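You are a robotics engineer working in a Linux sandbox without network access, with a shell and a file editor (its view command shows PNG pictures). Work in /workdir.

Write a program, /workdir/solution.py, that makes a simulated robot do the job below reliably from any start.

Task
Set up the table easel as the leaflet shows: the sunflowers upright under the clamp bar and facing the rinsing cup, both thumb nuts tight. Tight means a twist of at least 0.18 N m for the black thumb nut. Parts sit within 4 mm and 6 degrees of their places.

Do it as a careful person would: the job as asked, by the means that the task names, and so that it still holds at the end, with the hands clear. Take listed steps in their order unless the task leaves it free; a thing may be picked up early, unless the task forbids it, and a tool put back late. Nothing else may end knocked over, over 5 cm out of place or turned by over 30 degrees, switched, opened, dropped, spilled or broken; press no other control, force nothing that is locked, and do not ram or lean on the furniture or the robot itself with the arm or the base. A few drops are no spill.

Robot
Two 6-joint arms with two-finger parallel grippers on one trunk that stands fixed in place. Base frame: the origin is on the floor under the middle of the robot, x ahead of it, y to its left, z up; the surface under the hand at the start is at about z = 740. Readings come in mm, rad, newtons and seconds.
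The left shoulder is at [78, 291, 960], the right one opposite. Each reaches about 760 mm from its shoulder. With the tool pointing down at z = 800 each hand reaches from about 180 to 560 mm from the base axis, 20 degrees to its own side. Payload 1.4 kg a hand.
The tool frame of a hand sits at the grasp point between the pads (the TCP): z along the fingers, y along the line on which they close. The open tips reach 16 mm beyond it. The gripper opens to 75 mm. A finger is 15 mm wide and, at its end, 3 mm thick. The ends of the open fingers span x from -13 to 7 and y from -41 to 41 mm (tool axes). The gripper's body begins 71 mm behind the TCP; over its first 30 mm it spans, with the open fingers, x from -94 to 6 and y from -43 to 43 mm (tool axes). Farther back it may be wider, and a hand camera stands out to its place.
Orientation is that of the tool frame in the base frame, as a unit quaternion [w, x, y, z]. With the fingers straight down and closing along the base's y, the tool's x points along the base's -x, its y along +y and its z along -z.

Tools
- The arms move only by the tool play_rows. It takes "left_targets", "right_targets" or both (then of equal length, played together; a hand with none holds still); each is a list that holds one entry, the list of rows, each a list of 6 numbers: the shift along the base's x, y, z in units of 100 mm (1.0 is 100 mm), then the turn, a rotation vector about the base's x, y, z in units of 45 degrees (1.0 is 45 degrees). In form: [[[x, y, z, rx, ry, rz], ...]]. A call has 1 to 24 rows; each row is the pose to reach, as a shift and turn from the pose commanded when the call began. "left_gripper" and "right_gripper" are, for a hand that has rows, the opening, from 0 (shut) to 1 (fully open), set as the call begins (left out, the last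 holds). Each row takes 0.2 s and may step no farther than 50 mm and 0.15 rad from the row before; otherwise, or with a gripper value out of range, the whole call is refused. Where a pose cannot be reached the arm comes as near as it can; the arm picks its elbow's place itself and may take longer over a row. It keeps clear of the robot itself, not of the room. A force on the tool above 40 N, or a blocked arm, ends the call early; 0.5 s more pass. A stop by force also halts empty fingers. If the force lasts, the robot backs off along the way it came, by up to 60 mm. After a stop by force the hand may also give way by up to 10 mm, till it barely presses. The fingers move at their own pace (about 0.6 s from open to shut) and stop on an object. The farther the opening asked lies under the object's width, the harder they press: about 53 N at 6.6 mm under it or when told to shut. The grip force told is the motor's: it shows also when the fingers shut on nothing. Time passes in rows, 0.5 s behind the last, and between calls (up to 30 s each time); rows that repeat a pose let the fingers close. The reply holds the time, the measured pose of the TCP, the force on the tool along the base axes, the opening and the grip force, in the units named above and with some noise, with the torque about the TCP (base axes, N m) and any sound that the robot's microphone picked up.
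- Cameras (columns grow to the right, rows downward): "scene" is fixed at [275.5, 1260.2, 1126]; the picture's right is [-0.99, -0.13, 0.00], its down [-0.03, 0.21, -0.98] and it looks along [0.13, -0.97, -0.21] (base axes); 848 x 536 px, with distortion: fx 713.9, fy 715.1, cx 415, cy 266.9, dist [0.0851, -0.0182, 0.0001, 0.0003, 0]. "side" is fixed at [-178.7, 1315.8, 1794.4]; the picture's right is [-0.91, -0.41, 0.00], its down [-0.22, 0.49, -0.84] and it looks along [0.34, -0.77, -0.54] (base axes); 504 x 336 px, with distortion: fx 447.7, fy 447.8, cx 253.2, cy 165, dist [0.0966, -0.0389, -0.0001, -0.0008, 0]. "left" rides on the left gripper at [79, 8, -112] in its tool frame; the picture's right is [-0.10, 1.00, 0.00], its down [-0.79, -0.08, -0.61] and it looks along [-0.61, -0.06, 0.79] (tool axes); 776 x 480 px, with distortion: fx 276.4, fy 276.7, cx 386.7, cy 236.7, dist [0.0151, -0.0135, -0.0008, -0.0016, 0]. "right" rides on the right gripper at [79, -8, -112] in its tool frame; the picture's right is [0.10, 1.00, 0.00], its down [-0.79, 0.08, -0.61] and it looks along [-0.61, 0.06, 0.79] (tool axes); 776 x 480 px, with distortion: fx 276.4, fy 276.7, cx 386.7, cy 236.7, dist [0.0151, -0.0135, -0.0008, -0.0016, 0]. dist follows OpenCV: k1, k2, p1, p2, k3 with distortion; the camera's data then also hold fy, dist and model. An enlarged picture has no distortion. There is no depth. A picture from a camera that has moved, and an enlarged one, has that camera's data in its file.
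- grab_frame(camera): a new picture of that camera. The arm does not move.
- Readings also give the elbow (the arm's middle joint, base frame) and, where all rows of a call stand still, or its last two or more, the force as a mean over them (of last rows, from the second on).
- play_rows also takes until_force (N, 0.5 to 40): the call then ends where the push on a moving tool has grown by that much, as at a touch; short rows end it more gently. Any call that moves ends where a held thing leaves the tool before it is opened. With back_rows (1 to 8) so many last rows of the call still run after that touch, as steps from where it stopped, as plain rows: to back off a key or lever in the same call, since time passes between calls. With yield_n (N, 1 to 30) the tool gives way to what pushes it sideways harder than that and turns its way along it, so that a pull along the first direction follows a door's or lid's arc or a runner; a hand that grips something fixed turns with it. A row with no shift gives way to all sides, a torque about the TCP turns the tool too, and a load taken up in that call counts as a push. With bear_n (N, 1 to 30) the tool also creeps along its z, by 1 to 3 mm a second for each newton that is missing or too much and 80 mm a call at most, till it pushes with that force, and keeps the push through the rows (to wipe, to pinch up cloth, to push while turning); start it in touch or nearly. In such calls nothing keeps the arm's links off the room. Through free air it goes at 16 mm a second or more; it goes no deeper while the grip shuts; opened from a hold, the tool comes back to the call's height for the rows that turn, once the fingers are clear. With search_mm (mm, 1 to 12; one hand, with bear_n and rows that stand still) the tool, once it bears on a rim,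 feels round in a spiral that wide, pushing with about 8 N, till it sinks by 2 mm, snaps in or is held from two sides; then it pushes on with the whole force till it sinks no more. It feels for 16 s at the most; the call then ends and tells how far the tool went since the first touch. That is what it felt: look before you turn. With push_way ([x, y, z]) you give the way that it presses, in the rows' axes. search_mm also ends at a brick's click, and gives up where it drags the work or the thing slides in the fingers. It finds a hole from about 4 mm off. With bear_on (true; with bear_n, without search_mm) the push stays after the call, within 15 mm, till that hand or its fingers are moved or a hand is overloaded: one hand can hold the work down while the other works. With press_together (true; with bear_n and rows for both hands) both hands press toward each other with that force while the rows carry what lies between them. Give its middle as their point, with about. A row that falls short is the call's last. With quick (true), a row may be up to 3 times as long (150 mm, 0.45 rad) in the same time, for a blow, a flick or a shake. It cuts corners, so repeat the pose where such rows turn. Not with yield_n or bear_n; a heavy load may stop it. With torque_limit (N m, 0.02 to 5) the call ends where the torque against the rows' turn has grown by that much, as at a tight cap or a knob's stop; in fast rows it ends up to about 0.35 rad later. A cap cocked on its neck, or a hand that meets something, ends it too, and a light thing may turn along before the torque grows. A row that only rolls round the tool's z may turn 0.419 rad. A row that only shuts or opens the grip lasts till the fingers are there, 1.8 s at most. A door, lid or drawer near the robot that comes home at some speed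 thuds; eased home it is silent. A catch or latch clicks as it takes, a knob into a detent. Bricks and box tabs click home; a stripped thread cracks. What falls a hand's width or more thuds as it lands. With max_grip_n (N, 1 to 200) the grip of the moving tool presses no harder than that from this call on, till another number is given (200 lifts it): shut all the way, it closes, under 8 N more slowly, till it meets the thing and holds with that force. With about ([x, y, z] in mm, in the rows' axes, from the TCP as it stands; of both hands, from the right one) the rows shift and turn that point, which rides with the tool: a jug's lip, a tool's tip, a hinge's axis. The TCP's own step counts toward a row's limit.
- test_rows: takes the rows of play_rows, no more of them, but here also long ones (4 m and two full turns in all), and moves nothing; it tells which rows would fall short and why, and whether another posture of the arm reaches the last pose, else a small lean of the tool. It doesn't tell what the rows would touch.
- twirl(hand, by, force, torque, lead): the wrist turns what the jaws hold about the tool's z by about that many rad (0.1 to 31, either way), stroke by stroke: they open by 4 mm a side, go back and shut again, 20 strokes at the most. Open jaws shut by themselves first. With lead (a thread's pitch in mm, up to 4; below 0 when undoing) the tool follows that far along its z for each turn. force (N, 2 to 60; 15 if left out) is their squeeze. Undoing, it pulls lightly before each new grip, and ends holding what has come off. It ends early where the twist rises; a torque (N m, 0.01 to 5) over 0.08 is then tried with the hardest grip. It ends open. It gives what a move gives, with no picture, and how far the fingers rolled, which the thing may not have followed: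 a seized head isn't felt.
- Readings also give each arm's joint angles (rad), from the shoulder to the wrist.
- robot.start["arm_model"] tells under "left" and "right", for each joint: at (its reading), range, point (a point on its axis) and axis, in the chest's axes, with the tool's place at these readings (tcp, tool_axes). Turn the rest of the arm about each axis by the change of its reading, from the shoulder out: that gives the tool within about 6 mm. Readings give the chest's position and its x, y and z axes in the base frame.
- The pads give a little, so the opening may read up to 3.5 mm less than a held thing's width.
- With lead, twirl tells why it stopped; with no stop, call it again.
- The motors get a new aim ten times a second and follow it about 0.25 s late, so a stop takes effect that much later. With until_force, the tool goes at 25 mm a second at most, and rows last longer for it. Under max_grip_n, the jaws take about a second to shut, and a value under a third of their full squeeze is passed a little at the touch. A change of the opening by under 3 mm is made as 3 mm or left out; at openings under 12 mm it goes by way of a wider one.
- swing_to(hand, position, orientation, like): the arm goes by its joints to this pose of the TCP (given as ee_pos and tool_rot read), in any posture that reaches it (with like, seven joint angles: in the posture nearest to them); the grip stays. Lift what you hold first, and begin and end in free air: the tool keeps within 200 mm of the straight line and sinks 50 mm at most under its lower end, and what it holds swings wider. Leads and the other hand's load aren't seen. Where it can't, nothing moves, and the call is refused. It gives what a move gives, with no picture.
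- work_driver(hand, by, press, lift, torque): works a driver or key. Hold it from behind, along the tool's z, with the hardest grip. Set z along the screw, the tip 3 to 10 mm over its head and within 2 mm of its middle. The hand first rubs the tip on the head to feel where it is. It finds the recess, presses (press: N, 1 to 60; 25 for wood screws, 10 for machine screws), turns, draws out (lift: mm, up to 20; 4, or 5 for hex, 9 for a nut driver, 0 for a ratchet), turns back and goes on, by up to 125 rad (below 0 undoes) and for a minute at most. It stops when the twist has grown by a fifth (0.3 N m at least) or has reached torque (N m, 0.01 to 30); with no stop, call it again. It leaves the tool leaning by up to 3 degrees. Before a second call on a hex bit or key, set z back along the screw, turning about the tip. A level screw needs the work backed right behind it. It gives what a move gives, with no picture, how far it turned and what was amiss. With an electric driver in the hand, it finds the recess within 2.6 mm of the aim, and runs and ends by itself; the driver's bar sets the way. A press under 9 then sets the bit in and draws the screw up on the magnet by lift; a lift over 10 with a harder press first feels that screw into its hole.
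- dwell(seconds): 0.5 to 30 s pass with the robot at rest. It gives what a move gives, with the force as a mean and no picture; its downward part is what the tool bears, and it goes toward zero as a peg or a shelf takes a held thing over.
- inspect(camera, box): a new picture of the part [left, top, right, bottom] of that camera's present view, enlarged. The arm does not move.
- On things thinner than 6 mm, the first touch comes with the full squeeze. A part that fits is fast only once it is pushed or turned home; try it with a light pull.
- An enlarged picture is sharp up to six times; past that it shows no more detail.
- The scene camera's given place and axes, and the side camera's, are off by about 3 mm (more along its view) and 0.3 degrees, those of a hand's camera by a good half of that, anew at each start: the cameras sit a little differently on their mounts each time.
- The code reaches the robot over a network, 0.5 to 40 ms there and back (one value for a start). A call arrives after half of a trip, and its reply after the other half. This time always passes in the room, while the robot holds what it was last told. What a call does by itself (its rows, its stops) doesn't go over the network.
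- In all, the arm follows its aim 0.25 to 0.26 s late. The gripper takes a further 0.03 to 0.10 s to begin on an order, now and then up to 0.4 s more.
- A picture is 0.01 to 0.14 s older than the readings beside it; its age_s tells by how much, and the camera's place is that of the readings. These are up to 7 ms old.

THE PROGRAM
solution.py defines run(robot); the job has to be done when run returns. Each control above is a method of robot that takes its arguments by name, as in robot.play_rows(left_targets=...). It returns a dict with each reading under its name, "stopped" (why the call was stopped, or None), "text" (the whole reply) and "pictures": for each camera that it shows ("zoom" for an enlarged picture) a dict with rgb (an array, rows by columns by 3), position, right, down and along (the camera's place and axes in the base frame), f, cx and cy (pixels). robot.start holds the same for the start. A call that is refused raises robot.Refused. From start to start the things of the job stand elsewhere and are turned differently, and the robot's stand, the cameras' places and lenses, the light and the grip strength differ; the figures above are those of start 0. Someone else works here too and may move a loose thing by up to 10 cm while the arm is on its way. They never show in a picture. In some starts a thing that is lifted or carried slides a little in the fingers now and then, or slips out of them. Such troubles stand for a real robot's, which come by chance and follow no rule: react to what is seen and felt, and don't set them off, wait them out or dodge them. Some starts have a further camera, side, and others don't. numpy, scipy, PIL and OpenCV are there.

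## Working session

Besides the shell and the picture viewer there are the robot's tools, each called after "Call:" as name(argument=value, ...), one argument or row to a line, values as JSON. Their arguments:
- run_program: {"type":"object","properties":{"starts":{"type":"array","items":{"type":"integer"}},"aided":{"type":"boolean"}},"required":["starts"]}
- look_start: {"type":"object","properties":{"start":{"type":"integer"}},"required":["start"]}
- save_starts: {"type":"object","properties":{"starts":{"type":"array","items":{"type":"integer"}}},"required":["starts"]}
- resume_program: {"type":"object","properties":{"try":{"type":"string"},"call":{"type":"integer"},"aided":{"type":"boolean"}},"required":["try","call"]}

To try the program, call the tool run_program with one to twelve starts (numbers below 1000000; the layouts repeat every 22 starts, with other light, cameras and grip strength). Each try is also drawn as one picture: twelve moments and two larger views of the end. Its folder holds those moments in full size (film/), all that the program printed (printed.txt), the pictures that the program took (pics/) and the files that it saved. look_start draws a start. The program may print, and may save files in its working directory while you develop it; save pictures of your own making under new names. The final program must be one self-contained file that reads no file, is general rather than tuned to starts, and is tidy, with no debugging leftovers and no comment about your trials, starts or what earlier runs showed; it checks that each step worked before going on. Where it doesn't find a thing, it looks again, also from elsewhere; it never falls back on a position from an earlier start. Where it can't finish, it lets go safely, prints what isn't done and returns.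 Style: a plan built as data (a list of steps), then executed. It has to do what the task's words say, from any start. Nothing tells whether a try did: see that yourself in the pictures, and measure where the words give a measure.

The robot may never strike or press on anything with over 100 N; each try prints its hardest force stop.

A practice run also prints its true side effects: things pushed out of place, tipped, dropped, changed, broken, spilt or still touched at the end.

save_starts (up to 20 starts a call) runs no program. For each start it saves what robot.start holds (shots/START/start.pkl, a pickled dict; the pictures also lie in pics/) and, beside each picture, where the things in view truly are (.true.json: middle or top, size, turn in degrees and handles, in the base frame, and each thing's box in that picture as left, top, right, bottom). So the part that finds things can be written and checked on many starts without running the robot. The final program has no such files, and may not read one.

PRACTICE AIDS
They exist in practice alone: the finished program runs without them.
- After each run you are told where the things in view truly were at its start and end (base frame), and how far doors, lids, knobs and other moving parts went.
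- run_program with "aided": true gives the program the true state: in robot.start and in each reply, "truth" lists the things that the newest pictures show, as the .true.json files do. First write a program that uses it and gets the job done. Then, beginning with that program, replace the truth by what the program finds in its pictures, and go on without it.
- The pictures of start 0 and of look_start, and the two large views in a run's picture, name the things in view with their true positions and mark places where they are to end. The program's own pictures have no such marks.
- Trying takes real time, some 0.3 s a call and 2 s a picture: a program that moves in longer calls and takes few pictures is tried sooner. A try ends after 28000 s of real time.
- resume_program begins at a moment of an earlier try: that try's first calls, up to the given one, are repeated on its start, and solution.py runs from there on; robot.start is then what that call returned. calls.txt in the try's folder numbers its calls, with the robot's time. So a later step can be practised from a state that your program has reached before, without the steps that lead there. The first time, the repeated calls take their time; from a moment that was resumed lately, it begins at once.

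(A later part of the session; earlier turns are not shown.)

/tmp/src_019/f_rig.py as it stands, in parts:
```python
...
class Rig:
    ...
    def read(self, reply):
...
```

Call:
run_program(
  starts=[0,2,3,4,5,6,7,8,10,11],
)

```text
start 0: the program ran to its end; ended at 1130 s after 997 calls; force stops 0; side effects: none; picture: runs/020_start0/film.png
truly, at the start (base frame, mm): easel foot middle [542.0, -96.0, 760.0], turned -98.0 degrees; easel upright middle [417.0, 58.0, 747.0], turned -92.0 degrees; easel upright middle [513.0, 146.0, 747.0], turned -99.0 degrees; easel ledge middle [311.0, -426.0, 753.0], turned 90.0 degrees; sunflower canvas middle [433.0, -385.0, 811.0], turned -106.0 degrees; dark clamp bar middle [351.0, -131.0, 749.0], turned -60.0 degrees; easel head bar middle [441.0, 364.0, 747.0], turned 48.0 degrees; rinsing cup middle [423.0, 242.0, 765.0], turned -160.0 degrees; black thumb nut middle [305.0, 150.0, 747.0], turned -152.0 degrees; black thumb nut middle [296.0, 233.0, 747.0], turned 144.0 degrees; canvas block middle [433.0, -385.0, 749.0], turned -106.0 degrees
truly, at the end (base frame, mm): easel foot middle [429.0, 67.0, 760.0], turned -93.0 degrees; easel upright middle [455.0, 125.0, 874.0], turned -93.0 degrees; easel upright middle [450.0, 6.0, 874.0], turned -93.0 degrees; easel ledge middle [442.0, 66.0, 819.0], turned -93.0 degrees; sunflower canvas middle [430.0, 68.0, 882.0], turned -93.0 degrees; dark clamp bar middle [440.0, 66.0, 949.0], turned -93.0 degrees; easel head bar middle [451.0, 65.0, 987.0], turned -93.0 degrees; rinsing cup middle [378.0, 69.0, 771.0], turned -163.0 degrees; black thumb nut middle [448.0, 6.0, 1001.0], turned -160.0 degrees; black thumb nut middle [454.0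, 125.0, 1001.0], turned -144.0 degrees; canvas block middle [431.0, -384.0, 749.0], turned -106.0 degrees; black rim ring middle [370.0, 750.0, 748.0], turned -90.0 degrees
done | 1 setbacks ['slide the ledge down the uprights: the ledge does not go all the way down']

start 2: the program ran to its end; ended at 417 s after 414 calls; force stops 0; side effects: none; picture: runs/020_start2/film.png
truly, at the start (base frame, mm): easel foot middle [522.0, 47.0, 760.0], turned 175.0 degrees; easel upright middle [490.0, 182.0, 747.0], turned -94.0 degrees; easel upright middle [490.0, 280.0, 747.0], turned -92.0 degrees; easel ledge middle [354.0, -253.0, 753.0], turned -95.0 degrees; sunflower canvas middle [609.0, -300.0, 811.0], turned -123.0 degrees; dark clamp bar middle [467.0, -321.0, 749.0], turned 86.0 degrees; easel head bar middle [497.0, 490.0, 747.0], turned 162.0 degrees; rinsing cup middle [364.0, 381.0, 765.0], turned 77.0 degrees; black thumb nut middle [708.0, 233.0, 747.0], turned 80.0 degrees; black thumb nut middle [321.0, 201.0, 747.0], turned 146.0 degrees
truly, at the end (base frame, mm): easel foot middle [431.0, -10.0, 760.0], turned -90.0 degrees; easel upright middle [455.0, -70.0, 874.0], turned -90.0 degrees; easel upright middle [455.0, 50.0, 874.0], turned -90.0 degrees; easel ledge middle [445.0, -10.0, 819.0], turned -90.0 degrees; sunflower canvas middle [433.0, -8.0, 882.0], turned -90.0 degrees; dark clamp bar middle [442.0, -9.0, 949.0], turned -90.0 degrees; easel head bar middle [454.0, -10.0, 987.0], turned 89.0 degrees; rinsing cup middle [364.0, 381.0, 765.0], turned 77.0 degrees; black thumb nut middle [708.0, 233.0, 747.0], turned 80.0 degrees; black thumb nut middle [419.0, 48.0, 965.0], turned 8.0 degrees
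GAVE UP: tighten the first thumb nut | 6 setbacks ['tighten the first thumb nut: the nut is not where it was expected', 'tighten the first thumb nut: the nut is not where it was expected']

start 3: the program ran to its end; ended at 785 s after 726 calls; force stops 0; side effects: none; picture: runs/020_start3/film.png
truly, at the start (base frame, mm): easel foot middle [549.0, -142.0, 760.0], turned -48.0 degrees; easel upright middle [543.0, 31.0, 747.0], turned -90.0 degrees; easel upright middle [499.0, 85.0, 747.0], turned -90.0 degrees; easel ledge middle [480.0, -529.0, 753.0], turned -94.0 degrees; sunflower canvas middle [611.0, -476.0, 811.0], turned -116.0 degrees; dark clamp bar middle [416.0, -352.0, 749.0], turned -168.0 degrees; easel head bar middle [561.0, 183.0, 747.0], turned -178.0 degrees; rinsing cup middle [527.0, 308.0, 765.0], turned 27.0 degrees; black thumb nut middle [375.0, -91.0, 747.0], turned -25.0 degrees; black thumb nut middle [345.0, 158.0, 747.0], turned -137.0 degrees; black rim ring middle [420.0, 700.0, 748.0], turned -90.0 degrees
truly, at the end (base frame, mm): easel foot middle [447.0, -189.0, 760.0], turned -148.0 degrees; easel upright middle [408.0, -241.0, 874.0], turned -148.0 degrees; easel upright middle [510.0, -178.0, 874.0], turned -148.0 degrees; easel ledge middle [454.0, -200.0, 819.0], turned -148.0 degrees; sunflower canvas middle [448.0, -190.0, 882.0], turned -149.0 degrees; dark clamp bar middle [452.0, -198.0, 948.0], turned -148.0 degrees; easel head bar middle [458.0, -208.0, 987.0], turned -148.0 degrees; rinsing cup middle [527.0, 308.0, 765.0], turned 27.0 degrees; black thumb nut middle [375.0, -91.0, 747.0], turned -25.0 degrees; black thumb nut middle [509.0, -177.0, 1001.0], turned -156.0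 degrees; leaflet middle [849.0, -210.0, 873.0], turned -81.0 degrees
GAVE UP: tighten the first thumb nut | 6 setbacks ['tighten the first thumb nut: the nut is not where it was expected', 'tighten the first thumb nut: the nut slipped out of the fingers']

start 4: the program ran to its end; ended at 1165 s after 959 calls; force stops 0; side effects: none; picture: runs/020_start4/film.png
truly, at the start (base frame, mm): easel foot middle [559.0, -167.0, 760.0], turned -106.0 degrees; easel upright middle [489.0, 2.0, 747.0], turned -92.0 degrees; easel upright middle [539.0, 78.0, 747.0], turned -102.0 degrees; easel ledge middle [379.0, -381.0, 753.0], turned -78.0 degrees; sunflower canvas middle [651.0, -453.0, 811.0], turned -98.0 degrees; dark clamp bar middle [513.0, -417.0, 749.0], turned 60.0 degrees; easel head bar middle [445.0, 159.0, 747.0], turned -170.0 degrees; rinsing cup middle [444.0, 244.0, 765.0], turned 6.0 degrees; black thumb nut middle [396.0, -126.0, 747.0], turned -47.0 degrees; black thumb nut middle [634.0, 346.0, 747.0], turned 92.0 degrees; black rim ring middle [420.0, 700.0, 748.0], turned -90.0 degrees
truly, at the end (base frame, mm): easel foot middle [510.0, -207.0, 760.0], turned -158.0 degrees; easel upright middle [575.0, -207.0, 873.0], turned -158.0 degrees; easel upright middle [464.0, -252.0, 873.0], turned -158.0 degrees; easel ledge middle [515.0, -220.0, 819.0], turned -158.0 degrees; sunflower canvas middle [510.0, -209.0, 883.0], turned -158.0 degrees; dark clamp bar middle [515.0, -218.0, 949.0], turned -158.0 degrees; easel head bar middle [519.0, -228.0, 987.0], turned -158.0 degrees; rinsing cup middle [491.0, -162.0, 771.0], turned -57.0 degrees; black thumb nut middle [464.0, -252.0, 1001.0], turned -15.0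 degrees; black thumb nut middle [574.0, -207.0, 1001.0], turned -146.0 degrees; black rim ring middle [420.0, 700.0, 748.0], turned -90.0 degrees
done | 2 setbacks ['put the first upright into the foot: the post is not where it was expected', 'set the rinsing cup in its recess: the foot is not where it was expected']

start 5: the program ran to its end; ended at 353 s after 347 calls; force stops 0; side effects: none; picture: runs/020_start5/film.png
truly, at the start (base frame, mm): easel foot middle [441.0, -90.0, 760.0], turned 174.0 degrees; easel upright middle [433.0, 66.0, 747.0], turned -102.0 degrees; easel upright middle [511.0, 156.0, 747.0], turned -83.0 degrees; easel ledge middle [312.0, -341.0, 753.0], turned 86.0 degrees; sunflower canvas middle [583.0, -333.0, 811.0], turned -113.0 degrees; dark clamp bar middle [433.0, -291.0, 749.0], turned 118.0 degrees; easel head bar middle [416.0, 250.0, 747.0], turned 19.0 degrees; rinsing cup middle [566.0, 329.0, 765.0], turned 174.0 degrees; black thumb nut middle [317.0, 393.0, 747.0], turned 122.0 degrees; black thumb nut middle [283.0, 308.0, 747.0], turned 92.0 degrees
truly, at the end (base frame, mm): easel foot middle [449.0, -87.0, 760.0], turned 179.0 degrees; easel upright middle [509.0, -111.0, 874.0], turned 179.0 degrees; easel upright middle [389.0, -110.0, 874.0], turned 179.0 degrees; easel ledge middle [450.0, -100.0, 819.0], turned 179.0 degrees; sunflower canvas middle [449.0, -88.0, 882.0], turned 179.0 degrees; dark clamp bar middle [449.0, -98.0, 948.0], turned 179.0 degrees; easel head bar middle [412.0, 242.0, 747.0], turned 19.0 degrees; rinsing cup middle [566.0, 329.0, 765.0], turned 174.0 degrees; black thumb nut middle [317.0, 393.0, 747.0], turned 122.0 degrees; black thumb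 nut middle [283.0, 308.0, 747.0], turned 92.0 degrees; black rim ring middle [370.0, 800.0, 748.0], turned -90.0 degrees
GAVE UP: put the head bar on the studs | 7 setbacks ['put the second upright into the foot: the post is not where it was expected', 'put the head bar on the studs: the head slipped out of the fingers']

start 6: the program ran to its end; ended at 855 s after 782 calls; force stops 1, the hardest at 40 N; side effects: none; picture: runs/020_start6/film.png
truly, at the start (base frame, mm): easel foot middle [407.0, -172.0, 760.0], turned -22.0 degrees; easel upright middle [473.0, 11.0, 747.0], turned -92.0 degrees; easel upright middle [448.0, 62.0, 747.0], turned -91.0 degrees; easel ledge middle [308.0, -459.0, 753.0], turned 86.0 degrees; sunflower canvas middle [537.0, -454.0, 811.0], turned -78.0 degrees; dark clamp bar middle [402.0, -418.0, 749.0], turned -104.0 degrees; easel head bar middle [421.0, 210.0, 747.0], turned -66.0 degrees; rinsing cup middle [550.0, 174.0, 765.0], turned -88.0 degrees; black thumb nut middle [503.0, 344.0, 747.0], turned 130.0 degrees; black thumb nut middle [293.0, 180.0, 747.0], turned 170.0 degrees; black rim ring middle [370.0, 700.0, 748.0], turned -90.0 degrees; canvas block middle [537.0, -454.0, 749.0], turned -78.0 degrees; leaflet middle [746.0, -133.0, 873.0], turned -82.0 degrees
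truly, at the end (base frame, mm): easel foot middle [425.0, -170.0, 760.0], turned 3.0 degrees; easel upright middle [483.0, -144.0, 874.0], turned -177.0 degrees; easel upright middle [364.0, -150.0, 874.0], turned -177.0 degrees; easel ledge middle [424.0, -157.0, 819.0], turned 3.0 degrees; sunflower canvas middle [424.0, -169.0, 882.0], turned 3.0 degrees; dark clamp bar middle [424.0, -160.0, 949.0], turned 3.0 degrees; easel head bar middle [423.0, -148.0, 987.0], turned -177.0 degrees; rinsing cup middle [550.0, 174.0, 765.0], turned -88.0 degrees; black thumb nut middle [483.0, -145.0, 1006.0], turned 50.0 degrees; black thumb nut middle [364.0, -151.0, 1001.0], turned 122.0 degrees; leaflet middle [747.0, -133.0, 873.0], turned -82.0 degrees
GAVE UP: tighten the second thumb nut | 7 setbacks ['slide the ledge down the uprights: the ledge is not where it was expected', 'tighten the second thumb nut: the post is not where it was expected']

start 7: the program ran to its end; ended at 520 s after 498 calls; force stops 0; side effects: none; picture: runs/020_start7/film.png
truly, at the start (base frame, mm): easel foot middle [534.0, -44.0, 760.0], turned -110.0 degrees; easel upright middle [508.0, 127.0, 747.0], turned -86.0 degrees; easel upright middle [449.0, 192.0, 747.0], turned -89.0 degrees; easel ledge middle [325.0, -395.0, 753.0], turned 80.0 degrees; sunflower canvas middle [607.0, -353.0, 811.0], turned -57.0 degrees; dark clamp bar middle [447.0, -470.0, 749.0], turned -77.0 degrees; easel head bar middle [368.0, 252.0, 747.0], turned 174.0 degrees; rinsing cup middle [598.0, 353.0, 765.0], turned -53.0 degrees; black thumb nut middle [415.0, 409.0, 747.0], turned 63.0 degrees; black thumb nut middle [389.0, 331.0, 747.0], turned 50.0 degrees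; canvas block middle [607.0, -353.0, 749.0], turned -57.0 degrees; black rim ring middle [370.0, 800.0, 748.0], turned -90.0 degrees
truly, at the end (base frame, mm): easel foot middle [429.0, -116.0, 760.0], turned -90.0 degrees; easel upright middle [453.0, -176.0, 874.0], turned -90.0 degrees; easel upright middle [453.0, -56.0, 874.0], turned -90.0 degrees; easel ledge middle [443.0, -116.0, 819.0], turned -90.0 degrees; sunflower canvas middle [430.0, -116.0, 882.0], turned -90.0 degrees; dark clamp bar middle [440.0, -116.0, 948.0], turned -90.0 degrees; easel head bar middle [451.0, -115.0, 987.0], turned 90.0 degrees; rinsing cup middle [598.0, 353.0, 765.0], turned -53.0 degrees; black thumb nut middle [398.0, -53.0, 765.0], turned -155.0 degrees; black thumb nut middle [389.0, 331.0, 747.0], turned 50.0 degrees; leaflet middle [809.0, -87.0, 873.0], turned -92.0 degrees; canvas block middle [606.0, -354.0, 749.0], turned -57.0 degrees
GAVE UP: tighten the first thumb nut | 7 setbacks ['put the first upright into the foot: the post is not where it was expected', 'tighten the first thumb nut: the nut is not where it was expected']

start 8: the program ran to its end; ended at 1169 s after 1064 calls; force stops 0; side effects: none; picture: runs/020_start8/film.png
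truly, at the start (base frame, mm): easel foot middle [536.0, -32.0, 760.0], turned 77.0 degrees; easel upright middle [449.0, 125.0, 747.0], turned -90.0 degrees; easel upright middle [445.0, 187.0, 747.0], turned -82.0 degrees; easel ledge middle [339.0, -190.0, 753.0], turned -77.0 degrees; sunflower canvas middle [575.0, -308.0, 811.0], turned -92.0 degrees; dark clamp bar middle [377.0, -444.0, 749.0], turned -59.0 degrees; easel head bar middle [505.0, 453.0, 747.0], turned 29.0 degrees; rinsing cup middle [636.0, 223.0, 765.0], turned 164.0 degrees; black thumb nut middle [432.0, 359.0, 747.0], turned -6.0 degrees; black thumb nut middle [334.0, 322.0, 747.0], turned 107.0 degrees; canvas block middle [575.0, -308.0, 749.0], turned -92.0 degrees
truly, at the end (base frame, mm): easel foot middle [496.0, -33.0, 760.0], turned 53.0 degrees; easel upright middle [512.0, 29.0, 874.0], turned -127.0 degrees; easel upright middle [440.0, -66.0, 873.0], turned -127.0 degrees; easel ledge middle [485.0, -25.0, 819.0], turned 53.0 degrees; sunflower canvas middle [495.0, -31.0, 883.0], turned 53.0 degrees; dark clamp bar middle [486.0, -26.0, 949.0], turned 53.0 degrees; easel head bar middle [477.0, -19.0, 987.0], turned -127.0 degrees; rinsing cup middle [302.0, -149.0, 765.0], turned 74.0 degrees; black thumb nut middle [513.0, 28.0, 1001.0], turned 13.0 degrees; black thumb nut middle [441.0, -67.0, 1001.0], turned -50.0 degrees; canvas block middle [572.0, -308.0, 749.0], turned -92.0 degrees; black rim ring middle [370.0, 800.0, 748.0], turned -90.0 degrees
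GAVE UP: set the rinsing cup in its recess | 6 setbacks ['set the rinsing cup in its recess: the cup is not where it was expected', 'set the rinsing cup in its recess: the cup is not where it was expected']

start 10: the program ran to its end; ended at 1138 s after 1038 calls; force stops 0; side effects: none; picture: runs/020_start10/film.png
truly, at the start (base frame, mm): easel foot middle [486.0, 19.0, 760.0], turned -170.0 degrees; easel upright middle [422.0, 165.0, 747.0], turned -92.0 degrees; easel upright middle [392.0, 249.0, 747.0], turned -87.0 degrees; easel ledge middle [304.0, -120.0, 753.0], turned 90.0 degrees; sunflower canvas middle [546.0, -279.0, 811.0], turned -102.0 degrees; dark clamp bar middle [436.0, -303.0, 749.0], turned 96.0 degrees; easel head bar middle [305.0, 348.0, 747.0], turned -161.0 degrees; rinsing cup middle [307.0, 454.0, 765.0], turned 100.0 degrees; black thumb nut middle [405.0, 419.0, 747.0], turned 4.0 degrees; black thumb nut middle [538.0, 354.0, 747.0], turned -45.0 degrees; canvas block middle [546.0, -279.0, 749.0], turned -102.0 degrees
truly, at the end (base frame, mm): easel foot middle [475.0, -35.0, 760.0], turned 180.0 degrees; easel upright middle [535.0, -60.0, 874.0], turned -180.0 degrees; easel upright middle [415.0, -59.0, 874.0], turned 179.0 degrees; easel ledge middle [475.0, -49.0, 819.0], turned 180.0 degrees; sunflower canvas middle [475.0, -37.0, 883.0], turned 180.0 degrees; dark clamp bar middle [475.0, -47.0, 949.0], turned 180.0 degrees; easel head bar middle [474.0, -58.0, 987.0], turned 0.0 degrees; rinsing cup middle [475.0, 15.0, 771.0], turned -50.0 degrees; black thumb nut middle [535.0, -59.0, 1001.0], turned -116.0 degrees; black thumb nut middle [415.0, -58.0, 1001.0], turned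 -67.0 degrees; black rim ring middle [320.0, 850.0, 748.0], turned -90.0 degrees
done | 0 setbacks []

start 11: the program ran to its end; ended at 1060 s after 971 calls; force stops 0; side effects: none; picture: runs/020_start11/film.png
truly, at the start (base frame, mm): easel foot middle [610.0, -94.0, 760.0], turned 105.0 degrees; easel upright middle [567.0, 90.0, 747.0], turned -89.0 degrees; easel upright middle [549.0, 135.0, 747.0], turned -90.0 degrees; easel ledge middle [427.0, -317.0, 753.0], turned -95.0 degrees; sunflower canvas middle [684.0, -417.0, 811.0], turned -120.0 degrees; dark clamp bar middle [528.0, -394.0, 749.0], turned -82.0 degrees; easel head bar middle [551.0, 406.0, 747.0], turned -148.0 degrees; rinsing cup middle [540.0, 293.0, 765.0], turned 170.0 degrees; black thumb nut middle [467.0, 222.0, 747.0], turned 117.0 degrees; black thumb nut middle [410.0, 229.0, 747.0], turned 81.0 degrees
truly, at the end (base frame, mm): easel foot middle [499.0, -97.0, 760.0], turned 153.0 degrees; easel upright middle [434.0, -92.0, 873.0], turned -27.0 degrees; easel upright middle [541.0, -146.0, 873.0], turned -27.0 degrees; easel ledge middle [492.0, -109.0, 819.0], turned 153.0 degrees; sunflower canvas middle [495.0, -100.0, 883.0], turned 153.0 degrees; dark clamp bar middle [493.0, -108.0, 949.0], turned 153.0 degrees; easel head bar middle [488.0, -118.0, 987.0], turned 153.0 degrees; rinsing cup middle [521.0, -52.0, 771.0], turned 90.0 degrees; black thumb nut middle [541.0, -145.0, 1001.0], turned 113.0 degrees; black thumb nut middle [435.0, -91.0, 1001.0], turned 53.0 degrees; black rim ring middle [470.0, 750.0, 748.0], turned -90.0 degrees
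done | 0 setbacks []
```

```bash
cd /workdir; for s in 10 11; do echo "--- $s"; grep "STROKE\|=====.*nut\|stopped:" runs/020_start$s/log.txt | sed 's/np.float64//g' | awk '{print substr($0,1,60), substr($0,length($0)-50)}' | cut -c1-115; done
```

```text
--- 10
===== [359 355s 1320r] tighten the first thumb nut ===== [359 355s 1320r] tighten the first thumb nut
   STROKE 0 90 h 6.5 easel turned -0.0 ((0.37545306036141357 545306036141357), 0.27207073600051607) stopped None
   STROKE 1 75 h 6.0 easel turned -0.2 ((0.4071221213765089) 4071221213765089), 0.3976450263492509) stopped None
   STROKE 2 75 h 5.9 easel turned 0.2 ((0.5062070254887581), 062070254887581), 0.42893520795231366) stopped None
   STROKE 3 75 h 5.7 easel turned -0.0 ((0.8019007199185155) 019007199185155), 0.47759307067789597) stopped None
   STROKE 4 75 h 5.5 easel turned 0.3 ((0.5953032402316588), 5953032402316588), 0.5216041740278735) stopped None
   STROKE 5 75 h 5.3 easel turned 0.1 ((0.41459109743059325) 459109743059325), 0.38293345818579727) stopped None
   STROKE 6 75 h 5.0 easel turned -0.2 ((0.6851915278652049) 6851915278652049), 0.6181114900998326) stopped None
   STROKE 7 75 h 4.8 easel turned 0.3 ((0.6052757560885336), 6052757560885336), 0.5358247742799994) stopped None
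   STROKE 8 75 h 4.7 easel turned 0.5 ((0.49277027493276293) 9277027493276293), 0.5288660264946802) stopped None
   STROKE 9 75 h 4.4 easel turned -0.4 ((0.6754335538927561) 6754335538927561), 0.7938581919509294) stopped None
   STROKE 10 75 h 4.2 easel turned 0.3 ((0.4500211271129941) 4500211271129941), 0.7388198000815331) stopped None
   STROKE 11 75 h 4.0 easel turned -0.4 ((0.3705935020912823 7059350209128233), 0.5402060844793771) stopped None
   STROKE 12 75 h 3.8 easel turned 0.4 ((0.30194294032571717 0194294032571717), 0.5201341702172415) stopped None
   STROKE 13 75 h 3.4 easel turned -0.3 ((0.59996056622954), 0.59996056622954), 0.5233693772830945) stopped None
   STROKE 14 75 h 3.2 easel turned 0.0 ((0.5511665711456343) 5511665711456343), 0.5672122124374569) stopped None
   STROKE 15 75 h 3.0 easel turned -0.2 ((0.5372715192330966 5372715192330966), 0.6107194098878181) stopped None
   STROKE 16 75 h 2.8 easel turned 0.1 ((0.49610498670421505 9610498670421505), 0.6515752776981678) stopped None
   STROKE 17 75 h 2.7 easel turned -0.5 ((0.3498470076574534 498470076574534), 0.10723456692244805) stopped None
   STROKE 18 75 h 2.4 easel turned 0.2 ((0.3601800376833999) 601800376833999), 0.24740608986809165) stopped None
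   STROKE 19 75 h 2.2 easel turned 0.1 ((0.3408463787823668) 3408463787823668), 0.4363547279395017) stopped None
   STROKE 20 75 h 2.0 easel turned 0.3 ((0.4956827348526253) 4956827348526253), 0.4831520670746222) stopped None
   STROKE 21 75 h 1.8 easel turned -0.5 ((0.7607635659604889 607635659604889), 0.41677539623355625) stopped None
   STROKE 22 75 h 1.7 easel turned 0.5 ((0.5883713485905046) 5883713485905046), 0.2942859181484396) stopped None
   STROKE 23 75 h 1.5 easel turned -0.1 ((0.6624248219586651 624248219586651), 0.03759145755078964) stopped None
   STROKE 24 75 h 1.2 easel turned -0.1 ((0.616678324554005) 616678324554005), 0.37698528511353696) stopped None
   STROKE 25 75 h 1.0 easel turned 0.1 ((0.7592314444880908) 7592314444880908), 0.7463726304261746) stopped None
   STROKE 26 75 h 1.0 easel turned -0.2 ((3.4739353208549595 4739353208549595), 0.8686955849734159) stopped None
   STROKE 27 75 h 0.7 easel turned -0.0 ((1.2860932670674272 2860932670674272), 0.9525982337734805) stopped None
   STROKE 28 75 h 0.5 easel turned -1.0 ((1.0018368265987863 0018368265987863), 1.5050795826720156) stopped None
  [684] play_rows stopped: stopped in row 3 (right hand): th t asked; the commanded pose is now the measured one
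   STROKE 29 75 h 1.2 easel turned 0.5 ((0.3742950509634832) t asked; the commanded pose is now the measured one
   STROKE 30 75 h 1.2 easel turned -1.6 ((0.4728284442245885 282844422458853), 0.21553286667277796) stopped None
===== [713 764s 3094r] tighten the second thumb nut ===== [713 764s 3094r] tighten the second thumb nut
   STROKE 0 90 h 6.3 easel turned -0.1 ((0.310473126152577), .310473126152577), 0.6384155693457414) stopped None
   STROKE 1 90 h 6.1 easel turned 0.0 ((0.8802986790677537), 8802986790677537), 0.7541415691351863) stopped None
   STROKE 2 90 h 5.9 easel turned -0.1 ((0.42379503590333784 2379503590333784), 0.9339000666220186) stopped None
   STROKE 3 90 h 5.6 easel turned 0.1 ((0.44475845116165696) 4475845116165696), 0.8670169439534278) stopped None
   STROKE 4 90 h 5.4 easel turned 0.1 ((0.5240491540373947), 5240491540373947), 0.6595008499459944) stopped None
   STROKE 5 90 h 5.2 easel turned -0.1 ((0.48422340013754894 8422340013754894), 0.6475890057296603) stopped None
   STROKE 6 90 h 5.0 easel turned -0.1 ((0.4665850614216111) 4665850614216111), 0.7579982030601734) stopped None
   STROKE 7 90 h 4.7 easel turned -0.0 ((0.44868101786415426 4868101786415426), 0.6687780932174907) stopped None
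   STROKE 8 90 h 4.5 easel turned -0.0 ((0.3236944134231718) 3236944134231718), 0.5853118903853892) stopped None
   STROKE 9 90 h 4.2 easel turned -0.0 ((0.15222583083293342 5222583083293342), 0.4929958767159888) stopped None
   STROKE 10 90 h 4.0 easel turned -0.0 ((0.3599712781229982 3599712781229982), 0.5607451666896983) stopped None
   STROKE 11 90 h 3.8 easel turned 0.0 ((0.3476130307797006) 3476130307797006), 0.4743534601464911) stopped None
   STROKE 12 90 h 3.5 easel turned 0.0 ((0.4730508370622959) 730508370622959), 0.40007435283947257) stopped None
   STROKE 13 90 h 3.2 easel turned -0.0 ((0.2617860250330275 .26178602503302756), 0.44720332987698) stopped None
   STROKE 14 90 h 2.9 easel turned 0.0 ((0.43637956133914585 3637956133914585), 0.6379623541188942) stopped None
   STROKE 15 90 h 2.7 easel turned 0.1 ((0.4389631350862926) .4389631350862926), 0.574325980156698) stopped None
   STROKE 16 90 h 2.5 easel turned -0.0 ((0.4460376243544129 44603762435441296), 0.536544647571444) stopped None
   STROKE 17 90 h 2.3 easel turned -0.0 ((0.5096856787960737 5096856787960737), 0.5076282670797121) stopped None
   STROKE 18 90 h 1.9 easel turned -0.1 ((0.440640810507898) 440640810507898), 0.48112052039091524) stopped None
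   STROKE 19 90 h 1.7 easel turned 0.1 ((0.4344066648397646) .4344066648397646), 0.570905329807992) stopped None
   STROKE 20 90 h 1.5 easel turned -0.0 ((0.4594013543234875 5940135432348755), 0.3021773413569748) stopped None
   STROKE 21 90 h 1.2 easel turned 0.1 ((0.4001920527190585) .4001920527190585), 0.358581885449327) stopped None
   STROKE 22 90 h 0.9 easel turned -0.0 ((0.6082955989914172 082955989914172), 0.27701618802969297) stopped None
   STROKE 23 90 h 0.7 easel turned 0.1 ((0.5490655594998498) 5490655594998498), 0.4110930475095109) stopped None
  [964] play_rows stopped: stopped in row 5 (left hand): the t asked; the commanded pose is now the measured one
   STROKE 24 90 h 0.8 easel turned 0.1 ((0.11033055954864789 t asked; the commanded pose is now the measured one
   STROKE 25 90 h 0.7 easel turned -0.1 ((0.40662530294201), (0.40662530294201), 0.459290717647206) stopped None
--- 11
===== [392 377s 1360r] tighten the first thumb nut ===== [392 377s 1360r] tighten the first thumb nut
   STROKE 0 90 h 6.4 easel turned 0.0 ((0.22458931512338692) 2458931512338692), 0.6104569770976204) stopped None
   STROKE 1 90 h 5.9 easel turned -0.2 ((0.08359129656318276 359129656318276), 0.30714447728233935) stopped None
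   STROKE 2 90 h 5.7 easel turned 0.1 ((0.22148068169576235) 2148068169576235), 0.2017964802020439) stopped None
   STROKE 3 90 h 5.3 easel turned 0.1 ((0.16694663919708758) 6694663919708758), 0.2181762480016948) stopped None
   STROKE 4 90 h 5.1 easel turned -0.0 ((0.23714052794633625 3714052794633625), 0.2356920501952967) stopped None
   STROKE 5 90 h 4.8 easel turned 0.0 ((0.38870624574045975) 870624574045975), 0.19125193432359572) stopped None
   STROKE 6 90 h 4.6 easel turned -0.0 ((0.3338162624428625) 338162624428625), 0.25015523982389143) stopped None
   STROKE 7 90 h 4.3 easel turned 0.0 ((0.42374405983041413) 2374405983041413), 0.1659968647123164) stopped None
   STROKE 8 90 h 4.1 easel turned 0.0 ((0.32253331480728725) 253331480728725), 0.18988368144711967) stopped None
   STROKE 9 90 h 3.8 easel turned 0.1 ((0.3733597732973926), 3733597732973926), 0.2636740192250945) stopped None
   STROKE 10 90 h 3.6 easel turned 0.0 ((0.27079741589131123 079741589131123), 0.25298365092093156) stopped None
   STROKE 11 90 h 3.3 easel turned -0.0 ((0.3176855730019381 3176855730019381), 0.2310133571726723) stopped None
   STROKE 12 90 h 3.1 easel turned -0.1 ((0.2696679233551799 2696679233551799), 0.2514151461433635) stopped None
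   STROKE 13 90 h 2.8 easel turned 0.0 ((0.2690832506554236) 2690832506554236), 0.2615124319914418) stopped None
   STROKE 14 90 h 2.4 easel turned -0.2 ((0.0293780071472593 9378007147259348), 0.2660600125750076) stopped None
   STROKE 15 90 h 2.3 easel turned 0.2 ((0.36007603077572),  0.36007603077572), 0.2796441935618974) stopped None
   STROKE 16 90 h 2.0 easel turned -0.1 ((0.3073622082237778 3073622082237778), 0.2788527044355951) stopped None
   STROKE 17 90 h 1.7 easel turned -0.0 ((0.2610571838506113 2610571838506113), 0.2532336069235985) stopped None
   STROKE 18 90 h 1.5 easel turned -0.0 ((0.3667148549249476 671485492494765), 0.17096604351571557) stopped None
   STROKE 19 90 h 1.2 easel turned -0.1 ((0.3083565382017257 083565382017257), 0.23665565094059354) stopped None
   STROKE 20 90 h 1.0 easel turned 0.0 ((0.37127882066166434 7127882066166434), 0.2837523698367575) stopped None
   STROKE 21 90 h 0.7 easel turned -0.1 ((0.2176982829338620 769828293386206), 0.23944732986398173) stopped None
   STROKE 22 90 h 0.4 easel turned -0.0 ((0.1607918786691211 079187866912115), 0.18778540211526812) stopped None
   STROKE 23 90 h 0.2 easel turned 0.0 ((0.2960964095961016) 2960964095961016), 0.3118544039523177) stopped None
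   STROKE 24 90 h 0.0 easel turned -0.3 ((0.1207474162985241 2074741629852412), 0.2541626314935596) stopped None
  [655] play_rows stopped: stopped in row 2 (right hand): th t asked; the commanded pose is now the measured one
   STROKE 25 90 h 0.1 easel turned 0.6 ((0.23480029193433058 t asked; the commanded pose is now the measured one
   STROKE 26 90 h 0.2 easel turned -0.7 ((0.6715723891143701 715723891143701), 0.37325753552999114) stopped None
===== [687 720s 2869r] tighten the second thumb nut ===== [687 720s 2869r] tighten the second thumb nut
   STROKE 0 90 h 6.9 easel turned -0.0 ((0.13503783957372628 503783957372628), 0.15623136009570246) stopped None
   STROKE 1 105 h 6.8 easel turned -0.1 ((0.0720261776228463 7202617762284631), 0.6752167607757823) stopped None
   STROKE 2 105 h 6.4 easel turned -0.1 ((0.4386917841570188 869178415701887), 0.44355537021316227) stopped None
   STROKE 3 105 h 6.1 easel turned -0.0 ((0.4261300764759372 4261300764759372), 0.5063271448898803) stopped None
   STROKE 4 105 h 5.8 easel turned -0.0 ((0.4182903486826695 829034868266957), 0.38653484220009654) stopped None
   STROKE 5 105 h 5.5 easel turned 0.0 ((0.2783705019800854) 2783705019800854), 0.4846797638325786) stopped None
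   STROKE 6 105 h 5.3 easel turned 0.1 ((0.7754704988784453) 754704988784453), 0.46526007870215175) stopped None
   STROKE 7 105 h 5.1 easel turned 0.1 ((0.3763531517611759) 3763531517611759), 0.8059073272911277) stopped None
   STROKE 8 105 h 4.7 easel turned -0.1 ((0.1758731598699771 1758731598699771), 0.5112450644689597) stopped None
   STROKE 9 105 h 4.2 easel turned 0.0 ((0.00428528464297766 5284642977669), 0.0013928023759087816) stopped None
   STROKE 10 105 h 4.1 easel turned 0.1 ((0.3625346400313424 3625346400313424), 0.6871448823295433) stopped None
   STROKE 11 105 h 3.7 easel turned -0.0 ((0.315908086466365 1590808646636515), 0.7427218139700899) stopped None
   STROKE 12 105 h 3.5 easel turned -0.1 ((0.246342443714177 4634244371417705), 0.4630708176930995) stopped None
   STROKE 13 105 h 3.2 easel turned 0.2 ((0.5081412550392793 5081412550392793), 0.8911758057010897) stopped None
   STROKE 14 105 h 3.0 easel turned -0.1 ((0.327215988486683 721598848668343), 0.37604402452183433) stopped None
   STROKE 15 105 h 2.7 easel turned -0.1 ((0.261342495610909 6134249561090916), 0.4312216476700276) stopped None
   STROKE 16 105 h 2.3 easel turned 0.0 ((0.2336649368137787 3366493681377873), 0.8333561880411834) stopped None
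   STROKE 17 105 h 2.0 easel turned 0.0 ((0.1933613367389947 9336133673899478), 0.5267701941377441) stopped None
   STROKE 18 105 h 1.8 easel turned -0.0 ((0.161033560621076 103356062107638), 0.22876242880185416) stopped None
   STROKE 19 105 h 1.5 easel turned -0.0 ((0.203181332804214 318133280421474), 0.14724032208469814) stopped None
  [905] play_rows stopped: stopped in row 7 (right hand): th t asked; the commanded pose is now the measured one
   STROKE 20 105 h 1.4 easel turned 0.2 ((0.2071021786759838 t asked; the commanded pose is now the measured one
   STROKE 21 105 h 1.5 easel turned -0.1 ((0.195631086596050 563108659605027), 0.30071566635183516) stopped None
```

```bash
cd /workdir; for s in 0 3 4 6 8 10 11; do echo "--- $s"; grep "PROBE\|=====.*nut" runs/020_start$s/log.txt | awk '/PROBE/{printf "%s ", $3} /=====/{printf "\n"}'; echo; done
```

```text
--- 0

0.15 0.32 0.48 0.44 0.36 0.38 0.35 0.37 0.3 0.25 0.17 0.19 0.17 0.39 0.5 0.47 0.61 0.56 0.43 0.37 0.32 
0.21 0.33 0.36 0.41 0.42 0.41 0.27 0.33 0.27 0.29 0.23 0.2 0.21 0.17 0.24 0.26 0.28 0.24 0.26 0.29 0.29 
--- 3


--- 4

0.31 0.35 0.38 0.39 0.41 0.4 0.36 0.31 0.34 0.28 0.23 0.27 0.3 0.36 0.41 0.43 0.4 0.44 0.37 0.38 0.42 
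0.34 0.39 0.29 0.35 0.24 0.23 0.32 0.21 0.18 0.23 0.21 0.31 0.47 0.45 0.54 0.4 0.39 0.37 0.37 0.43 0.45 
--- 6

0.1 0.39 0.41 0.44 0.38 0.38 0.37 0.28 0.35 0.29 0.2 0.21 0.28 0.32 0.37 0.43 0.48 0.39 0.39 0.21 0.25 

--- 8

0.28 0.3 0.24 0.22 0.25 0.26 0.22 0.19 0.16 0.14 0.2 0.4 0.47 0.36 0.29 0.31 0.32 0.36 0.35 0.36 0.36 
0.2 0.33 0.28 0.26 0.23 0.17 0.15 0.25 0.25 0.25 0.39 0.27 0.25 0.36 0.39 0.32 0.37 0.3 0.29 0.29 0.27 
--- 10

0.08 0.35 0.33 0.33 0.29 0.26 0.21 0.25 0.3 0.37 0.48 0.56 0.47 0.33 0.33 0.34 0.37 0.33 0.36 0.32 0.42 
0.08 0.24 0.38 0.27 0.34 0.34 0.38 0.34 0.33 0.27 0.19 0.35 0.35 0.29 0.28 0.27 0.26 0.28 0.25 0.28 0.27 
--- 11

0.23 0.36 0.28 0.23 0.26 0.22 0.22 0.16 0.2 0.28 0.41 0.39 0.34 0.29 0.32 0.33 0.21 0.27 0.24 0.23 0.2 
0.0 0.16 0.12 0.22 0.28 0.32 0.29 0.21 0.37 0.36 0.2 0.23 0.23 0.16 0.15 0.27 0.26 0.54 
```

```bash
cd /workdir; cat > /tmp/a.py <<'EOF'
import re,sys
for s in sys.argv[1:]:
    L=open(f'/workdir/runs/020_start{s}/log.txt').read().split('\n')
    on=False; cur=[]; rows=[]
    for l in L:
        if l.startswith('====='):
            if rows:
                for r in rows[1:3]+rows[-5:]: print(r)
            rows=[]; on='nut' in l
            if on: print('--',s,l)
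        if not on: continue
        m=re.match(r'\s+bear \d+ (2|1|5)N h (\S+) d \[(.*?)\] r \[(.*?)\] F \[(.*?)\] M \[(.*?)\]',l)
        if m and m.group(1)!='5': cur.append(f"{float(m.group(4).split()[2]):6.1f}:{float(m.group(6).split()[2]):5.2f}")
        if 'stopped:' in l: cur.append('STOP')
        if 'STROKE' in l: rows.append(l[3:24]+' '+' '.join(cur[-5:])); cur=[]
EOF
python3 /tmp/a.py 0 4 8 10 11; grep -h "stopped:" runs/020_start1[01]/log.txt | cut -c1-330
```

```text
-- 0 ===== [396 419s 1608r] tighten the first thumb nut
STROKE 1 105 h 5.7 ea   -7.9: 0.08  -52.3: 0.10 -104.7: 0.11
STROKE 2 105 h 5.4 ea   -7.3: 0.08  -52.4: 0.13 -104.8: 0.13
STROKE 19 105 h 0.5 e   -7.1: 0.07  -51.6: 0.08 -104.5: 0.15
STROKE 20 105 h 0.0 e   -7.0: 0.15  -51.4: 0.14 -103.6: 0.27
STROKE 21 105 h 0.0 e   -6.6: 0.22  -51.0: 0.23 -103.6: 0.32
STROKE 22 105 h 0.3 e STOP   -1.4:-0.08
STROKE 23 105 h 0.3 e 
-- 0 ===== [663 743s 3046r] tighten the second thumb nut
STROKE 1 90 h 6.2 eas   -7.8: 0.04  -45.0: 0.12  -89.7: 0.11
STROKE 2 90 h 6.1 eas   -7.8: 0.13  -44.9: 0.12  -90.0: 0.07
STROKE 21 90 h 1.3 ea   -7.3: 0.12  -44.6: 0.09  -89.4: 0.12
STROKE 22 90 h 1.0 ea   -7.7: 0.00  -44.5: 0.09  -89.3: 0.11
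STROKE 23 90 h 0.7 ea   -7.5: 0.12  -44.8: 0.13  -89.8: 0.08
STROKE 24 90 h 0.7 ea   -7.3: 0.07 STOP  -32.7:-0.09
STROKE 25 90 h 0.7 ea 
-- 4 ===== [384 406s 1490r] tighten the first thumb nut
STROKE 1 90 h 5.5 eas   -7.7: 0.14  -44.9: 0.05  -89.7: 0.10
STROKE 2 90 h 5.5 eas   -7.7: 0.13  -44.6: 0.12  -89.5: 0.07
STROKE 22 90 h -0.9 e   -7.5: 0.05  -44.6: 0.13  -90.1: 0.07
STROKE 23 90 h -1.3 e   -7.9: 0.06  -44.8: 0.14  -89.4: 0.17
STROKE 24 90 h -1.8 e   -6.8: 0.34  -43.4: 0.37  -88.9: 0.49
STROKE 25 90 h -0.2 e STOP   -0.5:-0.06
STROKE 26 90 h -0.2 e 
-- 4 ===== [675 788s 3136r] tighten the second thumb nut
STROKE 1 105 h 6.0 ea   -7.4: 0.06  -52.1: 0.11 -104.3: 0.17
STROKE 2 105 h 5.6 ea   -7.6: 0.11  -52.5: 0.12 -104.8: 0.06
STROKE 19 105 h 0.7 e   -7.4: 0.08  -52.0: 0.14 -104.5: 0.09
STROKE 20 105 h 0.4 e   -7.4: 0.12  -51.9: 0.16 -104.2: 0.21
STROKE 21 105 h 0.9 e   -7.0: 0.31  -49.5: 0.43 -104.3: 0.27
STROKE 22 105 h -0.3  STOP   -2.4:-0.06
STROKE 23 105 h 0.5 e 
-- 8 ===== [385 388s 1439r] tighten the first thumb nut
STROKE 1 90 h 6.0 eas   -7.8: 0.12  -44.9: 0.14  -89.5: 0.09
STROKE 2 90 h 5.7 eas   -7.7: 0.11  -44.9: 0.13  -89.8: 0.14
STROKE 22 90 h 0.6 ea   -6.6: 0.13  -44.0: 0.11  -89.2: 0.02
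STROKE 23 90 h 0.4 ea   -6.9: 0.09  -43.9: 0.11  -89.2: 0.15
STROKE 24 90 h 0.5 ea   -6.5: 0.22  -43.2: 0.32  -88.5: 0.38
STROKE 25 90 h 0.6 ea STOP   -0.8:-0.06
STROKE 26 90 h 0.4 ea 
-- 8 ===== [676 756s 3011r] tighten the second thumb nut
STROKE 1 90 h 6.3 eas   -7.5: 0.10  -44.9: 0.15  -89.9: 0.19
STROKE 2 90 h 5.9 eas   -7.2: 0.12  -44.7: 0.15  -89.9: 0.13
STROKE 21 90 h 0.9 ea   -7.8: 0.18  -44.7: 0.10  -89.9: 0.15
STROKE 22 90 h 0.7 ea   -6.7: 0.11  -44.3: 0.13  -90.1: 0.10
STROKE 23 90 h 0.3 ea   -7.2: 0.09  -45.2: 0.12  -89.4: 0.19
STROKE 24 90 h 0.3 ea   -6.7: 0.34  -43.8: 0.30  -89.3: 0.34
STROKE 25 90 h -1.4 e 
-- 10 ===== [359 355s 1320r] tighten the first thumb nut
STROKE 1 75 h 6.0 eas   -8.0: 0.15  -37.3: 0.15  -74.7: 0.11
STROKE 2 75 h 5.9 eas   -7.8: 0.14  -37.1: 0.08  -74.5: 0.15
STROKE 26 75 h 1.0 ea   -7.5: 0.11  -37.0: 0.04  -75.0: 0.12
STROKE 27 75 h 0.7 ea   -7.1: 0.12  -36.8: 0.09  -74.5: 0.09
STROKE 28 75 h 0.5 ea   -7.0: 0.14  -36.5: 0.17  -73.4: 0.37
STROKE 29 75 h 1.2 ea   -6.2: 0.19 STOP  -19.6:-0.02
STROKE 30 75 h 1.2 ea 
-- 10 ===== [713 764s 3094r] tighten the second thumb nut
STROKE 1 90 h 6.1 eas   -7.6: 0.13  -45.0: 0.11  -89.7: 0.08
STROKE 2 90 h 5.9 eas   -7.3: 0.06  -44.5: 0.11  -89.7: 0.10
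STROKE 21 90 h 1.2 ea   -7.1: 0.09  -44.5: 0.12  -89.8: 0.11
STROKE 22 90 h 0.9 ea   -7.0: 0.10  -44.5: 0.16  -89.2: 0.12
STROKE 23 90 h 0.7 ea   -7.2: 0.08  -44.7: 0.12  -89.6: 0.11
STROKE 24 90 h 0.8 ea   -7.4: 0.13 STOP  -34.9:-0.19
STROKE 25 90 h 0.7 ea 
-- 11 ===== [392 377s 1360r] tighten the first thumb nut
STROKE 1 90 h 5.9 eas   -7.8: 0.08  -44.9: 0.15  -90.1: 0.11
STROKE 2 90 h 5.7 eas   -7.8: 0.13  -44.5: 0.13  -89.8: 0.13
STROKE 22 90 h 0.4 ea   -7.3: 0.12  -44.7: 0.13  -90.1: 0.10
STROKE 23 90 h 0.2 ea   -7.4: 0.06  -44.8: 0.13  -89.5: 0.20
STROKE 24 90 h 0.0 ea   -6.9: 0.34  -44.1: 0.26  -89.0: 0.45
STROKE 25 90 h 0.1 ea STOP   -2.5:-0.04
STROKE 26 90 h 0.2 ea 
-- 11 ===== [687 720s 2869r] tighten the second thumb nut
STROKE 1 105 h 6.8 ea   -8.1: 0.07  -52.7: 0.14 -105.1: 0.12
STROKE 2 105 h 6.4 ea   -7.7: 0.11  -52.5: 0.14 -105.2: 0.07
STROKE 17 105 h 2.0 e   -7.3: 0.08  -51.9: 0.15 -104.8: 0.10
STROKE 18 105 h 1.8 e   -7.2: 0.12  -51.9: 0.11 -104.5: 0.07
STROKE 19 105 h 1.5 e   -7.2: 0.10  -52.1: 0.09 -104.8: 0.09
STROKE 20 105 h 1.4 e   -7.9: 0.04  -52.4: 0.07 STOP -100.5:-0.13
STROKE 21 105 h 1.5 e 
  [684] play_rows stopped: stopped in row 3 (right hand): the torque grew by the amount asked; the commanded pose is now the measured one
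  [964] play_rows stopped: stopped in row 5 (left hand): the torque grew by the amount asked; the commanded pose is now the measured one
  [655] play_rows stopped: stopped in row 2 (right hand): the torque grew by the amount asked; the commanded pose is now the measured one
  [905] play_rows stopped: stopped in row 7 (right hand): the torque grew by the amount asked; the commanded pose is now the measured one
```

```bash
cd /workdir; awk '/===== .*second thumb/{f=1} f' runs/020_start10/log.txt | grep -B32 -A52 "STROKE 24" | cut -c1-175 | grep -v "PROBE"
```

```text
     see 940 scene post2:0.80 clamp:0.99 head:0.81 canvas:0.76 nut2:1.00
     see 941 right post1:1.00 post2:0.96 ledge:1.00 clamp:0.99 head:0.78 leaflet:0.34 canvas:0.84 nut1:1.00 nut2:1.00
   STROKE 21 90 h 1.2 easel turned 0.1 (np.float64(0.4001920527190585), 0.358581885449327) stopped None
     settle 0.48 
     grip 0 -> 26.6 27.2N t 1042.1
   shut 26.6 27.2
     bear 1 2N h 1.5 d [-1.13  0.3 ] r [-0.09  0.57 -6.95] F [ 2.5 -4.9  3.1] M [ 0.03 -0.01  0.1 ]
     bear 5 2N h 1.4 d [-0.7   0.02] r [  0.48   0.35 -44.5 ] F [-1.4  1.2  0.1] M [ 0.02 -0.01  0.16]
     bear 6 2N h 0.8 d [ 0.22 -0.01] r [  0.61   0.37 -89.25] F [-5.4  1.9 -0.2] M [-0.01  0.12  0.12]
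     bear 1 -0N h -0.1 d [ 0.13 -0.65] r [  0.61   0.06 -89.23] F [-5.8  2.6 -1.7] M [ 0.01 -0.07  0.02]
     see 949 scene post2:0.72 clamp:0.96 head:0.89 canvas:0.88 nut2:1.00
     see 950 right post1:1.00 post2:0.95 ledge:1.00 clamp:0.99 head:0.78 leaflet:0.30 canvas:0.82 nut1:1.00 nut2:0.88
   STROKE 22 90 h 0.9 easel turned -0.0 (np.float64(0.6082955989914172), 0.27701618802969297) stopped None
     settle 0.26 
     grip 0 -> 26.4 27.2N t 1052.8
   shut 26.4 27.2
     bear 1 2N h 1.2 d [-0.71  0.01] r [-0.17  0.7  -7.24] F [ 0.8 -2.4  2. ] M [ 0.01 -0.01  0.08]
     bear 5 2N h 1.5 d [-0.62  0.89] r [  0.11   0.7  -44.71] F [ 1.3 -3.1  2.3] M [0.05 0.14 0.12]
     bear 6 2N h 0.8 d [-0.08  0.19] r [  0.49   0.41 -89.61] F [-6.   2.7 -0.4] M [-0.04  0.07  0.11]
     bear 1 -0N h 0.6 d [-0.74  0.33] r [  0.44   0.5  -89.61] F [ 3.7 -3.5  2.1] M [ 0.07  0.08 -0.01]
     see 958 scene post2:0.76 clamp:0.97 head:0.87 canvas:0.88 nut2:1.00
     see 959 right post1:1.00 post2:0.95 ledge:1.00 clamp:0.99 head:0.77 leaflet:0.30 canvas:0.86 nut1:1.00 nut2:0.95
   STROKE 23 90 h 0.7 easel turned 0.1 (np.float64(0.5490655594998498), 0.4110930475095109) stopped None
     settle 0.65 
     grip 0 -> 26.4 26.8N t 1063.4
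   shut 26.4 26.8
     bear 1 2N h 1.2 d [-0.64 -0.91] r [ 0.2   0.58 -7.44] F [ 3.  -5.5  3.3] M [0.09 0.18 0.13]
  [964] play_rows stopped: stopped in row 5 (left hand): the torque grew by the amount asked; the commanded pose is now the measured one
     bear 5 2N h 1.7 d [-0.87 -0.2 ] r [  0.63   0.97 -34.92] F [-0.8  0.8 -0.1] M [ 0.06 -0.04 -0.19]
     bear 1 -0N h 0.6 d [-0.58 -0.36] r [  0.5    0.73 -35.68] F [ 0.4 -0.6  0.2] M [ 0.02 -0.02 -0.05]
     see 966 scene post1:0.73 post2:0.92 clamp:0.94 head:0.78 canvas:0.67 nut1:1.00 nut2:1.00
     see 967 right post1:1.00 post2:0.99 ledge:0.77 clamp:0.99 head:0.81 leaflet:0.30 canvas:0.92 nut1:1.00
   STROKE 24 90 h 0.8 easel turned 0.1 (np.float64(0.11033055954864789), 0.36506186538525315) stopped stopped in row 5 (left hand): the torque grew by the amount asked; the co
     settle 0.98 
     grip 0 -> 26.6 21.0N t 1071.5
   shut 26.6 21.0
     bear 1 5N h 1.3 d [-2.15  1.84] r [-0.2   1.23 -1.81] F [ 0.5 -5.3  9.9] M [0.04 0.16 0.08]
     bear 1 5N h 1.0 d [-1.74  2.82] r [ 0.05  1.55 -3.55] F [-1.1 -3.2  9. ] M [ 0.07 -0.02  0.24]
     bear 1 5N h 1.6 d [-2.13  0.6 ] r [ 0.68  1.62 -5.66] F [ 0.4 -5.3  7.5] M [ 0.11 -0.01  0.38]
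     bear 1 5N h 1.3 d [-2.33  3.16] r [ 0.48  1.53 -7.97] F [-0.4 -5.6  9.3] M [0.05 0.18 0.27]
     bear 1 5N h 1.2 d [-2.62  2.32] r [  0.81   1.59 -10.33] F [-1.5 -3.4  8.9] M [0.04 0.03 0.34]
     bear 1 5N h 1.3 d [-2.98  3.1 ] r [  0.73   1.7  -12.78] F [-2.  -3.2  7.8] M [-0.01  0.05  0.34]
     bear 1 5N h 1.3 d [-3.55  2.66] r [  0.84   1.65 -15.75] F [-0.6 -4.4  9.3] M [0.12 0.03 0.38]
     bear 1 5N h 1.1 d [-3.73  3.27] r [  0.47   1.53 -17.94] F [-0.7 -2.7  9.3] M [0.07 0.04 0.34]
     bear 1 5N h 0.8 d [-4.07  3.54] r [  0.68   1.38 -20.61] F [-2.2 -1.2  6.9] M [ 0.1  -0.01  0.33]
     bear 1 5N h 1.0 d [-4.56  3.75] r [  0.57   1.46 -23.4 ] F [-2.6 -1.4  7.3] M [0.03 0.03 0.27]
     bear 1 5N h 1.1 d [-4.12  3.34] r [  0.66   1.39 -26.42] F [-2.6  2.1  5.9] M [ 0.02 -0.02  0.19]
     bear 1 5N h 1.4 d [-4.27  3.79] r [  0.57   1.33 -28.63] F [ 0.3 -5.1  8.5] M [0.17 0.05 0.35]
     bear 1 5N h 1.1 d [-4.36  4.17] r [  0.33   1.2  -31.2 ] F [-2.5 -0.5  8.3] M [0.13 0.05 0.35]
     bear 1 5N h 1.0 d [-4.26  4.25] r [  0.59   1.25 -33.65] F [-3.2  0.2  7.2] M [ 0.1  -0.03  0.29]
     bear 1 5N h 1.5 d [-3.99  4.52] r [  0.55   1.69 -36.01] F [ 0.2 -2.4  8.8] M [0.13 0.05 0.28]
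     bear 1 5N h 1.1 d [-4.25  4.92] r [  0.68   1.33 -38.75] F [ 0.8 -3.6  7.5] M [-0.05  0.04  0.27]
     bear 1 5N h 1.0 d [-4.26  5.08] r [  0.42   1.47 -41.52] F [-1.  -3.   8.9] M [0.07 0.   0.26]
     bear 1 5N h 0.8 d [-4.09  5.35] r [  0.46   1.35 -44.04] F [-0.9 -1.5  8.5] M [ 0.08 -0.03  0.28]
     bear 1 5N h 0.8 d [-3.8   5.62] r [  0.45   1.32 -46.84] F [-1.5 -0.5  7.6] M [ 0.06 -0.06  0.25]
     bear 1 5N h 1.0 d [-3.82  5.51] r [  0.66   1.54 -49.26] F [-0.2 -2.4  6.6] M [ 0.04 -0.05  0.28]
     bear 1 5N h 1.0 d [-3.77  5.07] r [  0.8    1.55 -51.44] F [-1.2 -0.7  6.1] M [-0.04 -0.08  0.27]
     bear 1 -0N h -0.5 d [-4.29  4.28] r [  0.36   1.5  -51.88] F [ 1.  -2.8  2.1] M [0.03 0.05 0.09]
     see 993 scene post1:0.67 post2:1.00 clamp:0.94 head:0.88 canvas:0.76 nut1:1.00 nut2:1.00
     see 994 right post1:1.00 post2:1.00 ledge:0.86 clamp:0.99 head:0.75 leaflet:0.34 canvas:0.84 nut1:1.00
   STROKE 25 90 h 0.7 easel turned -0.1 (np.float64(0.40662530294201), 0.459290717647206) stopped None
## saved step10 at call 995
===== [995 1090s 4606r] set the rinsing cup in its recess
[995 1090s 4606r] grasp cup <left pad [ 0.  0. 35.] z [ 0.3  0.5 -0.8] tilt 0 s -0.1>
```

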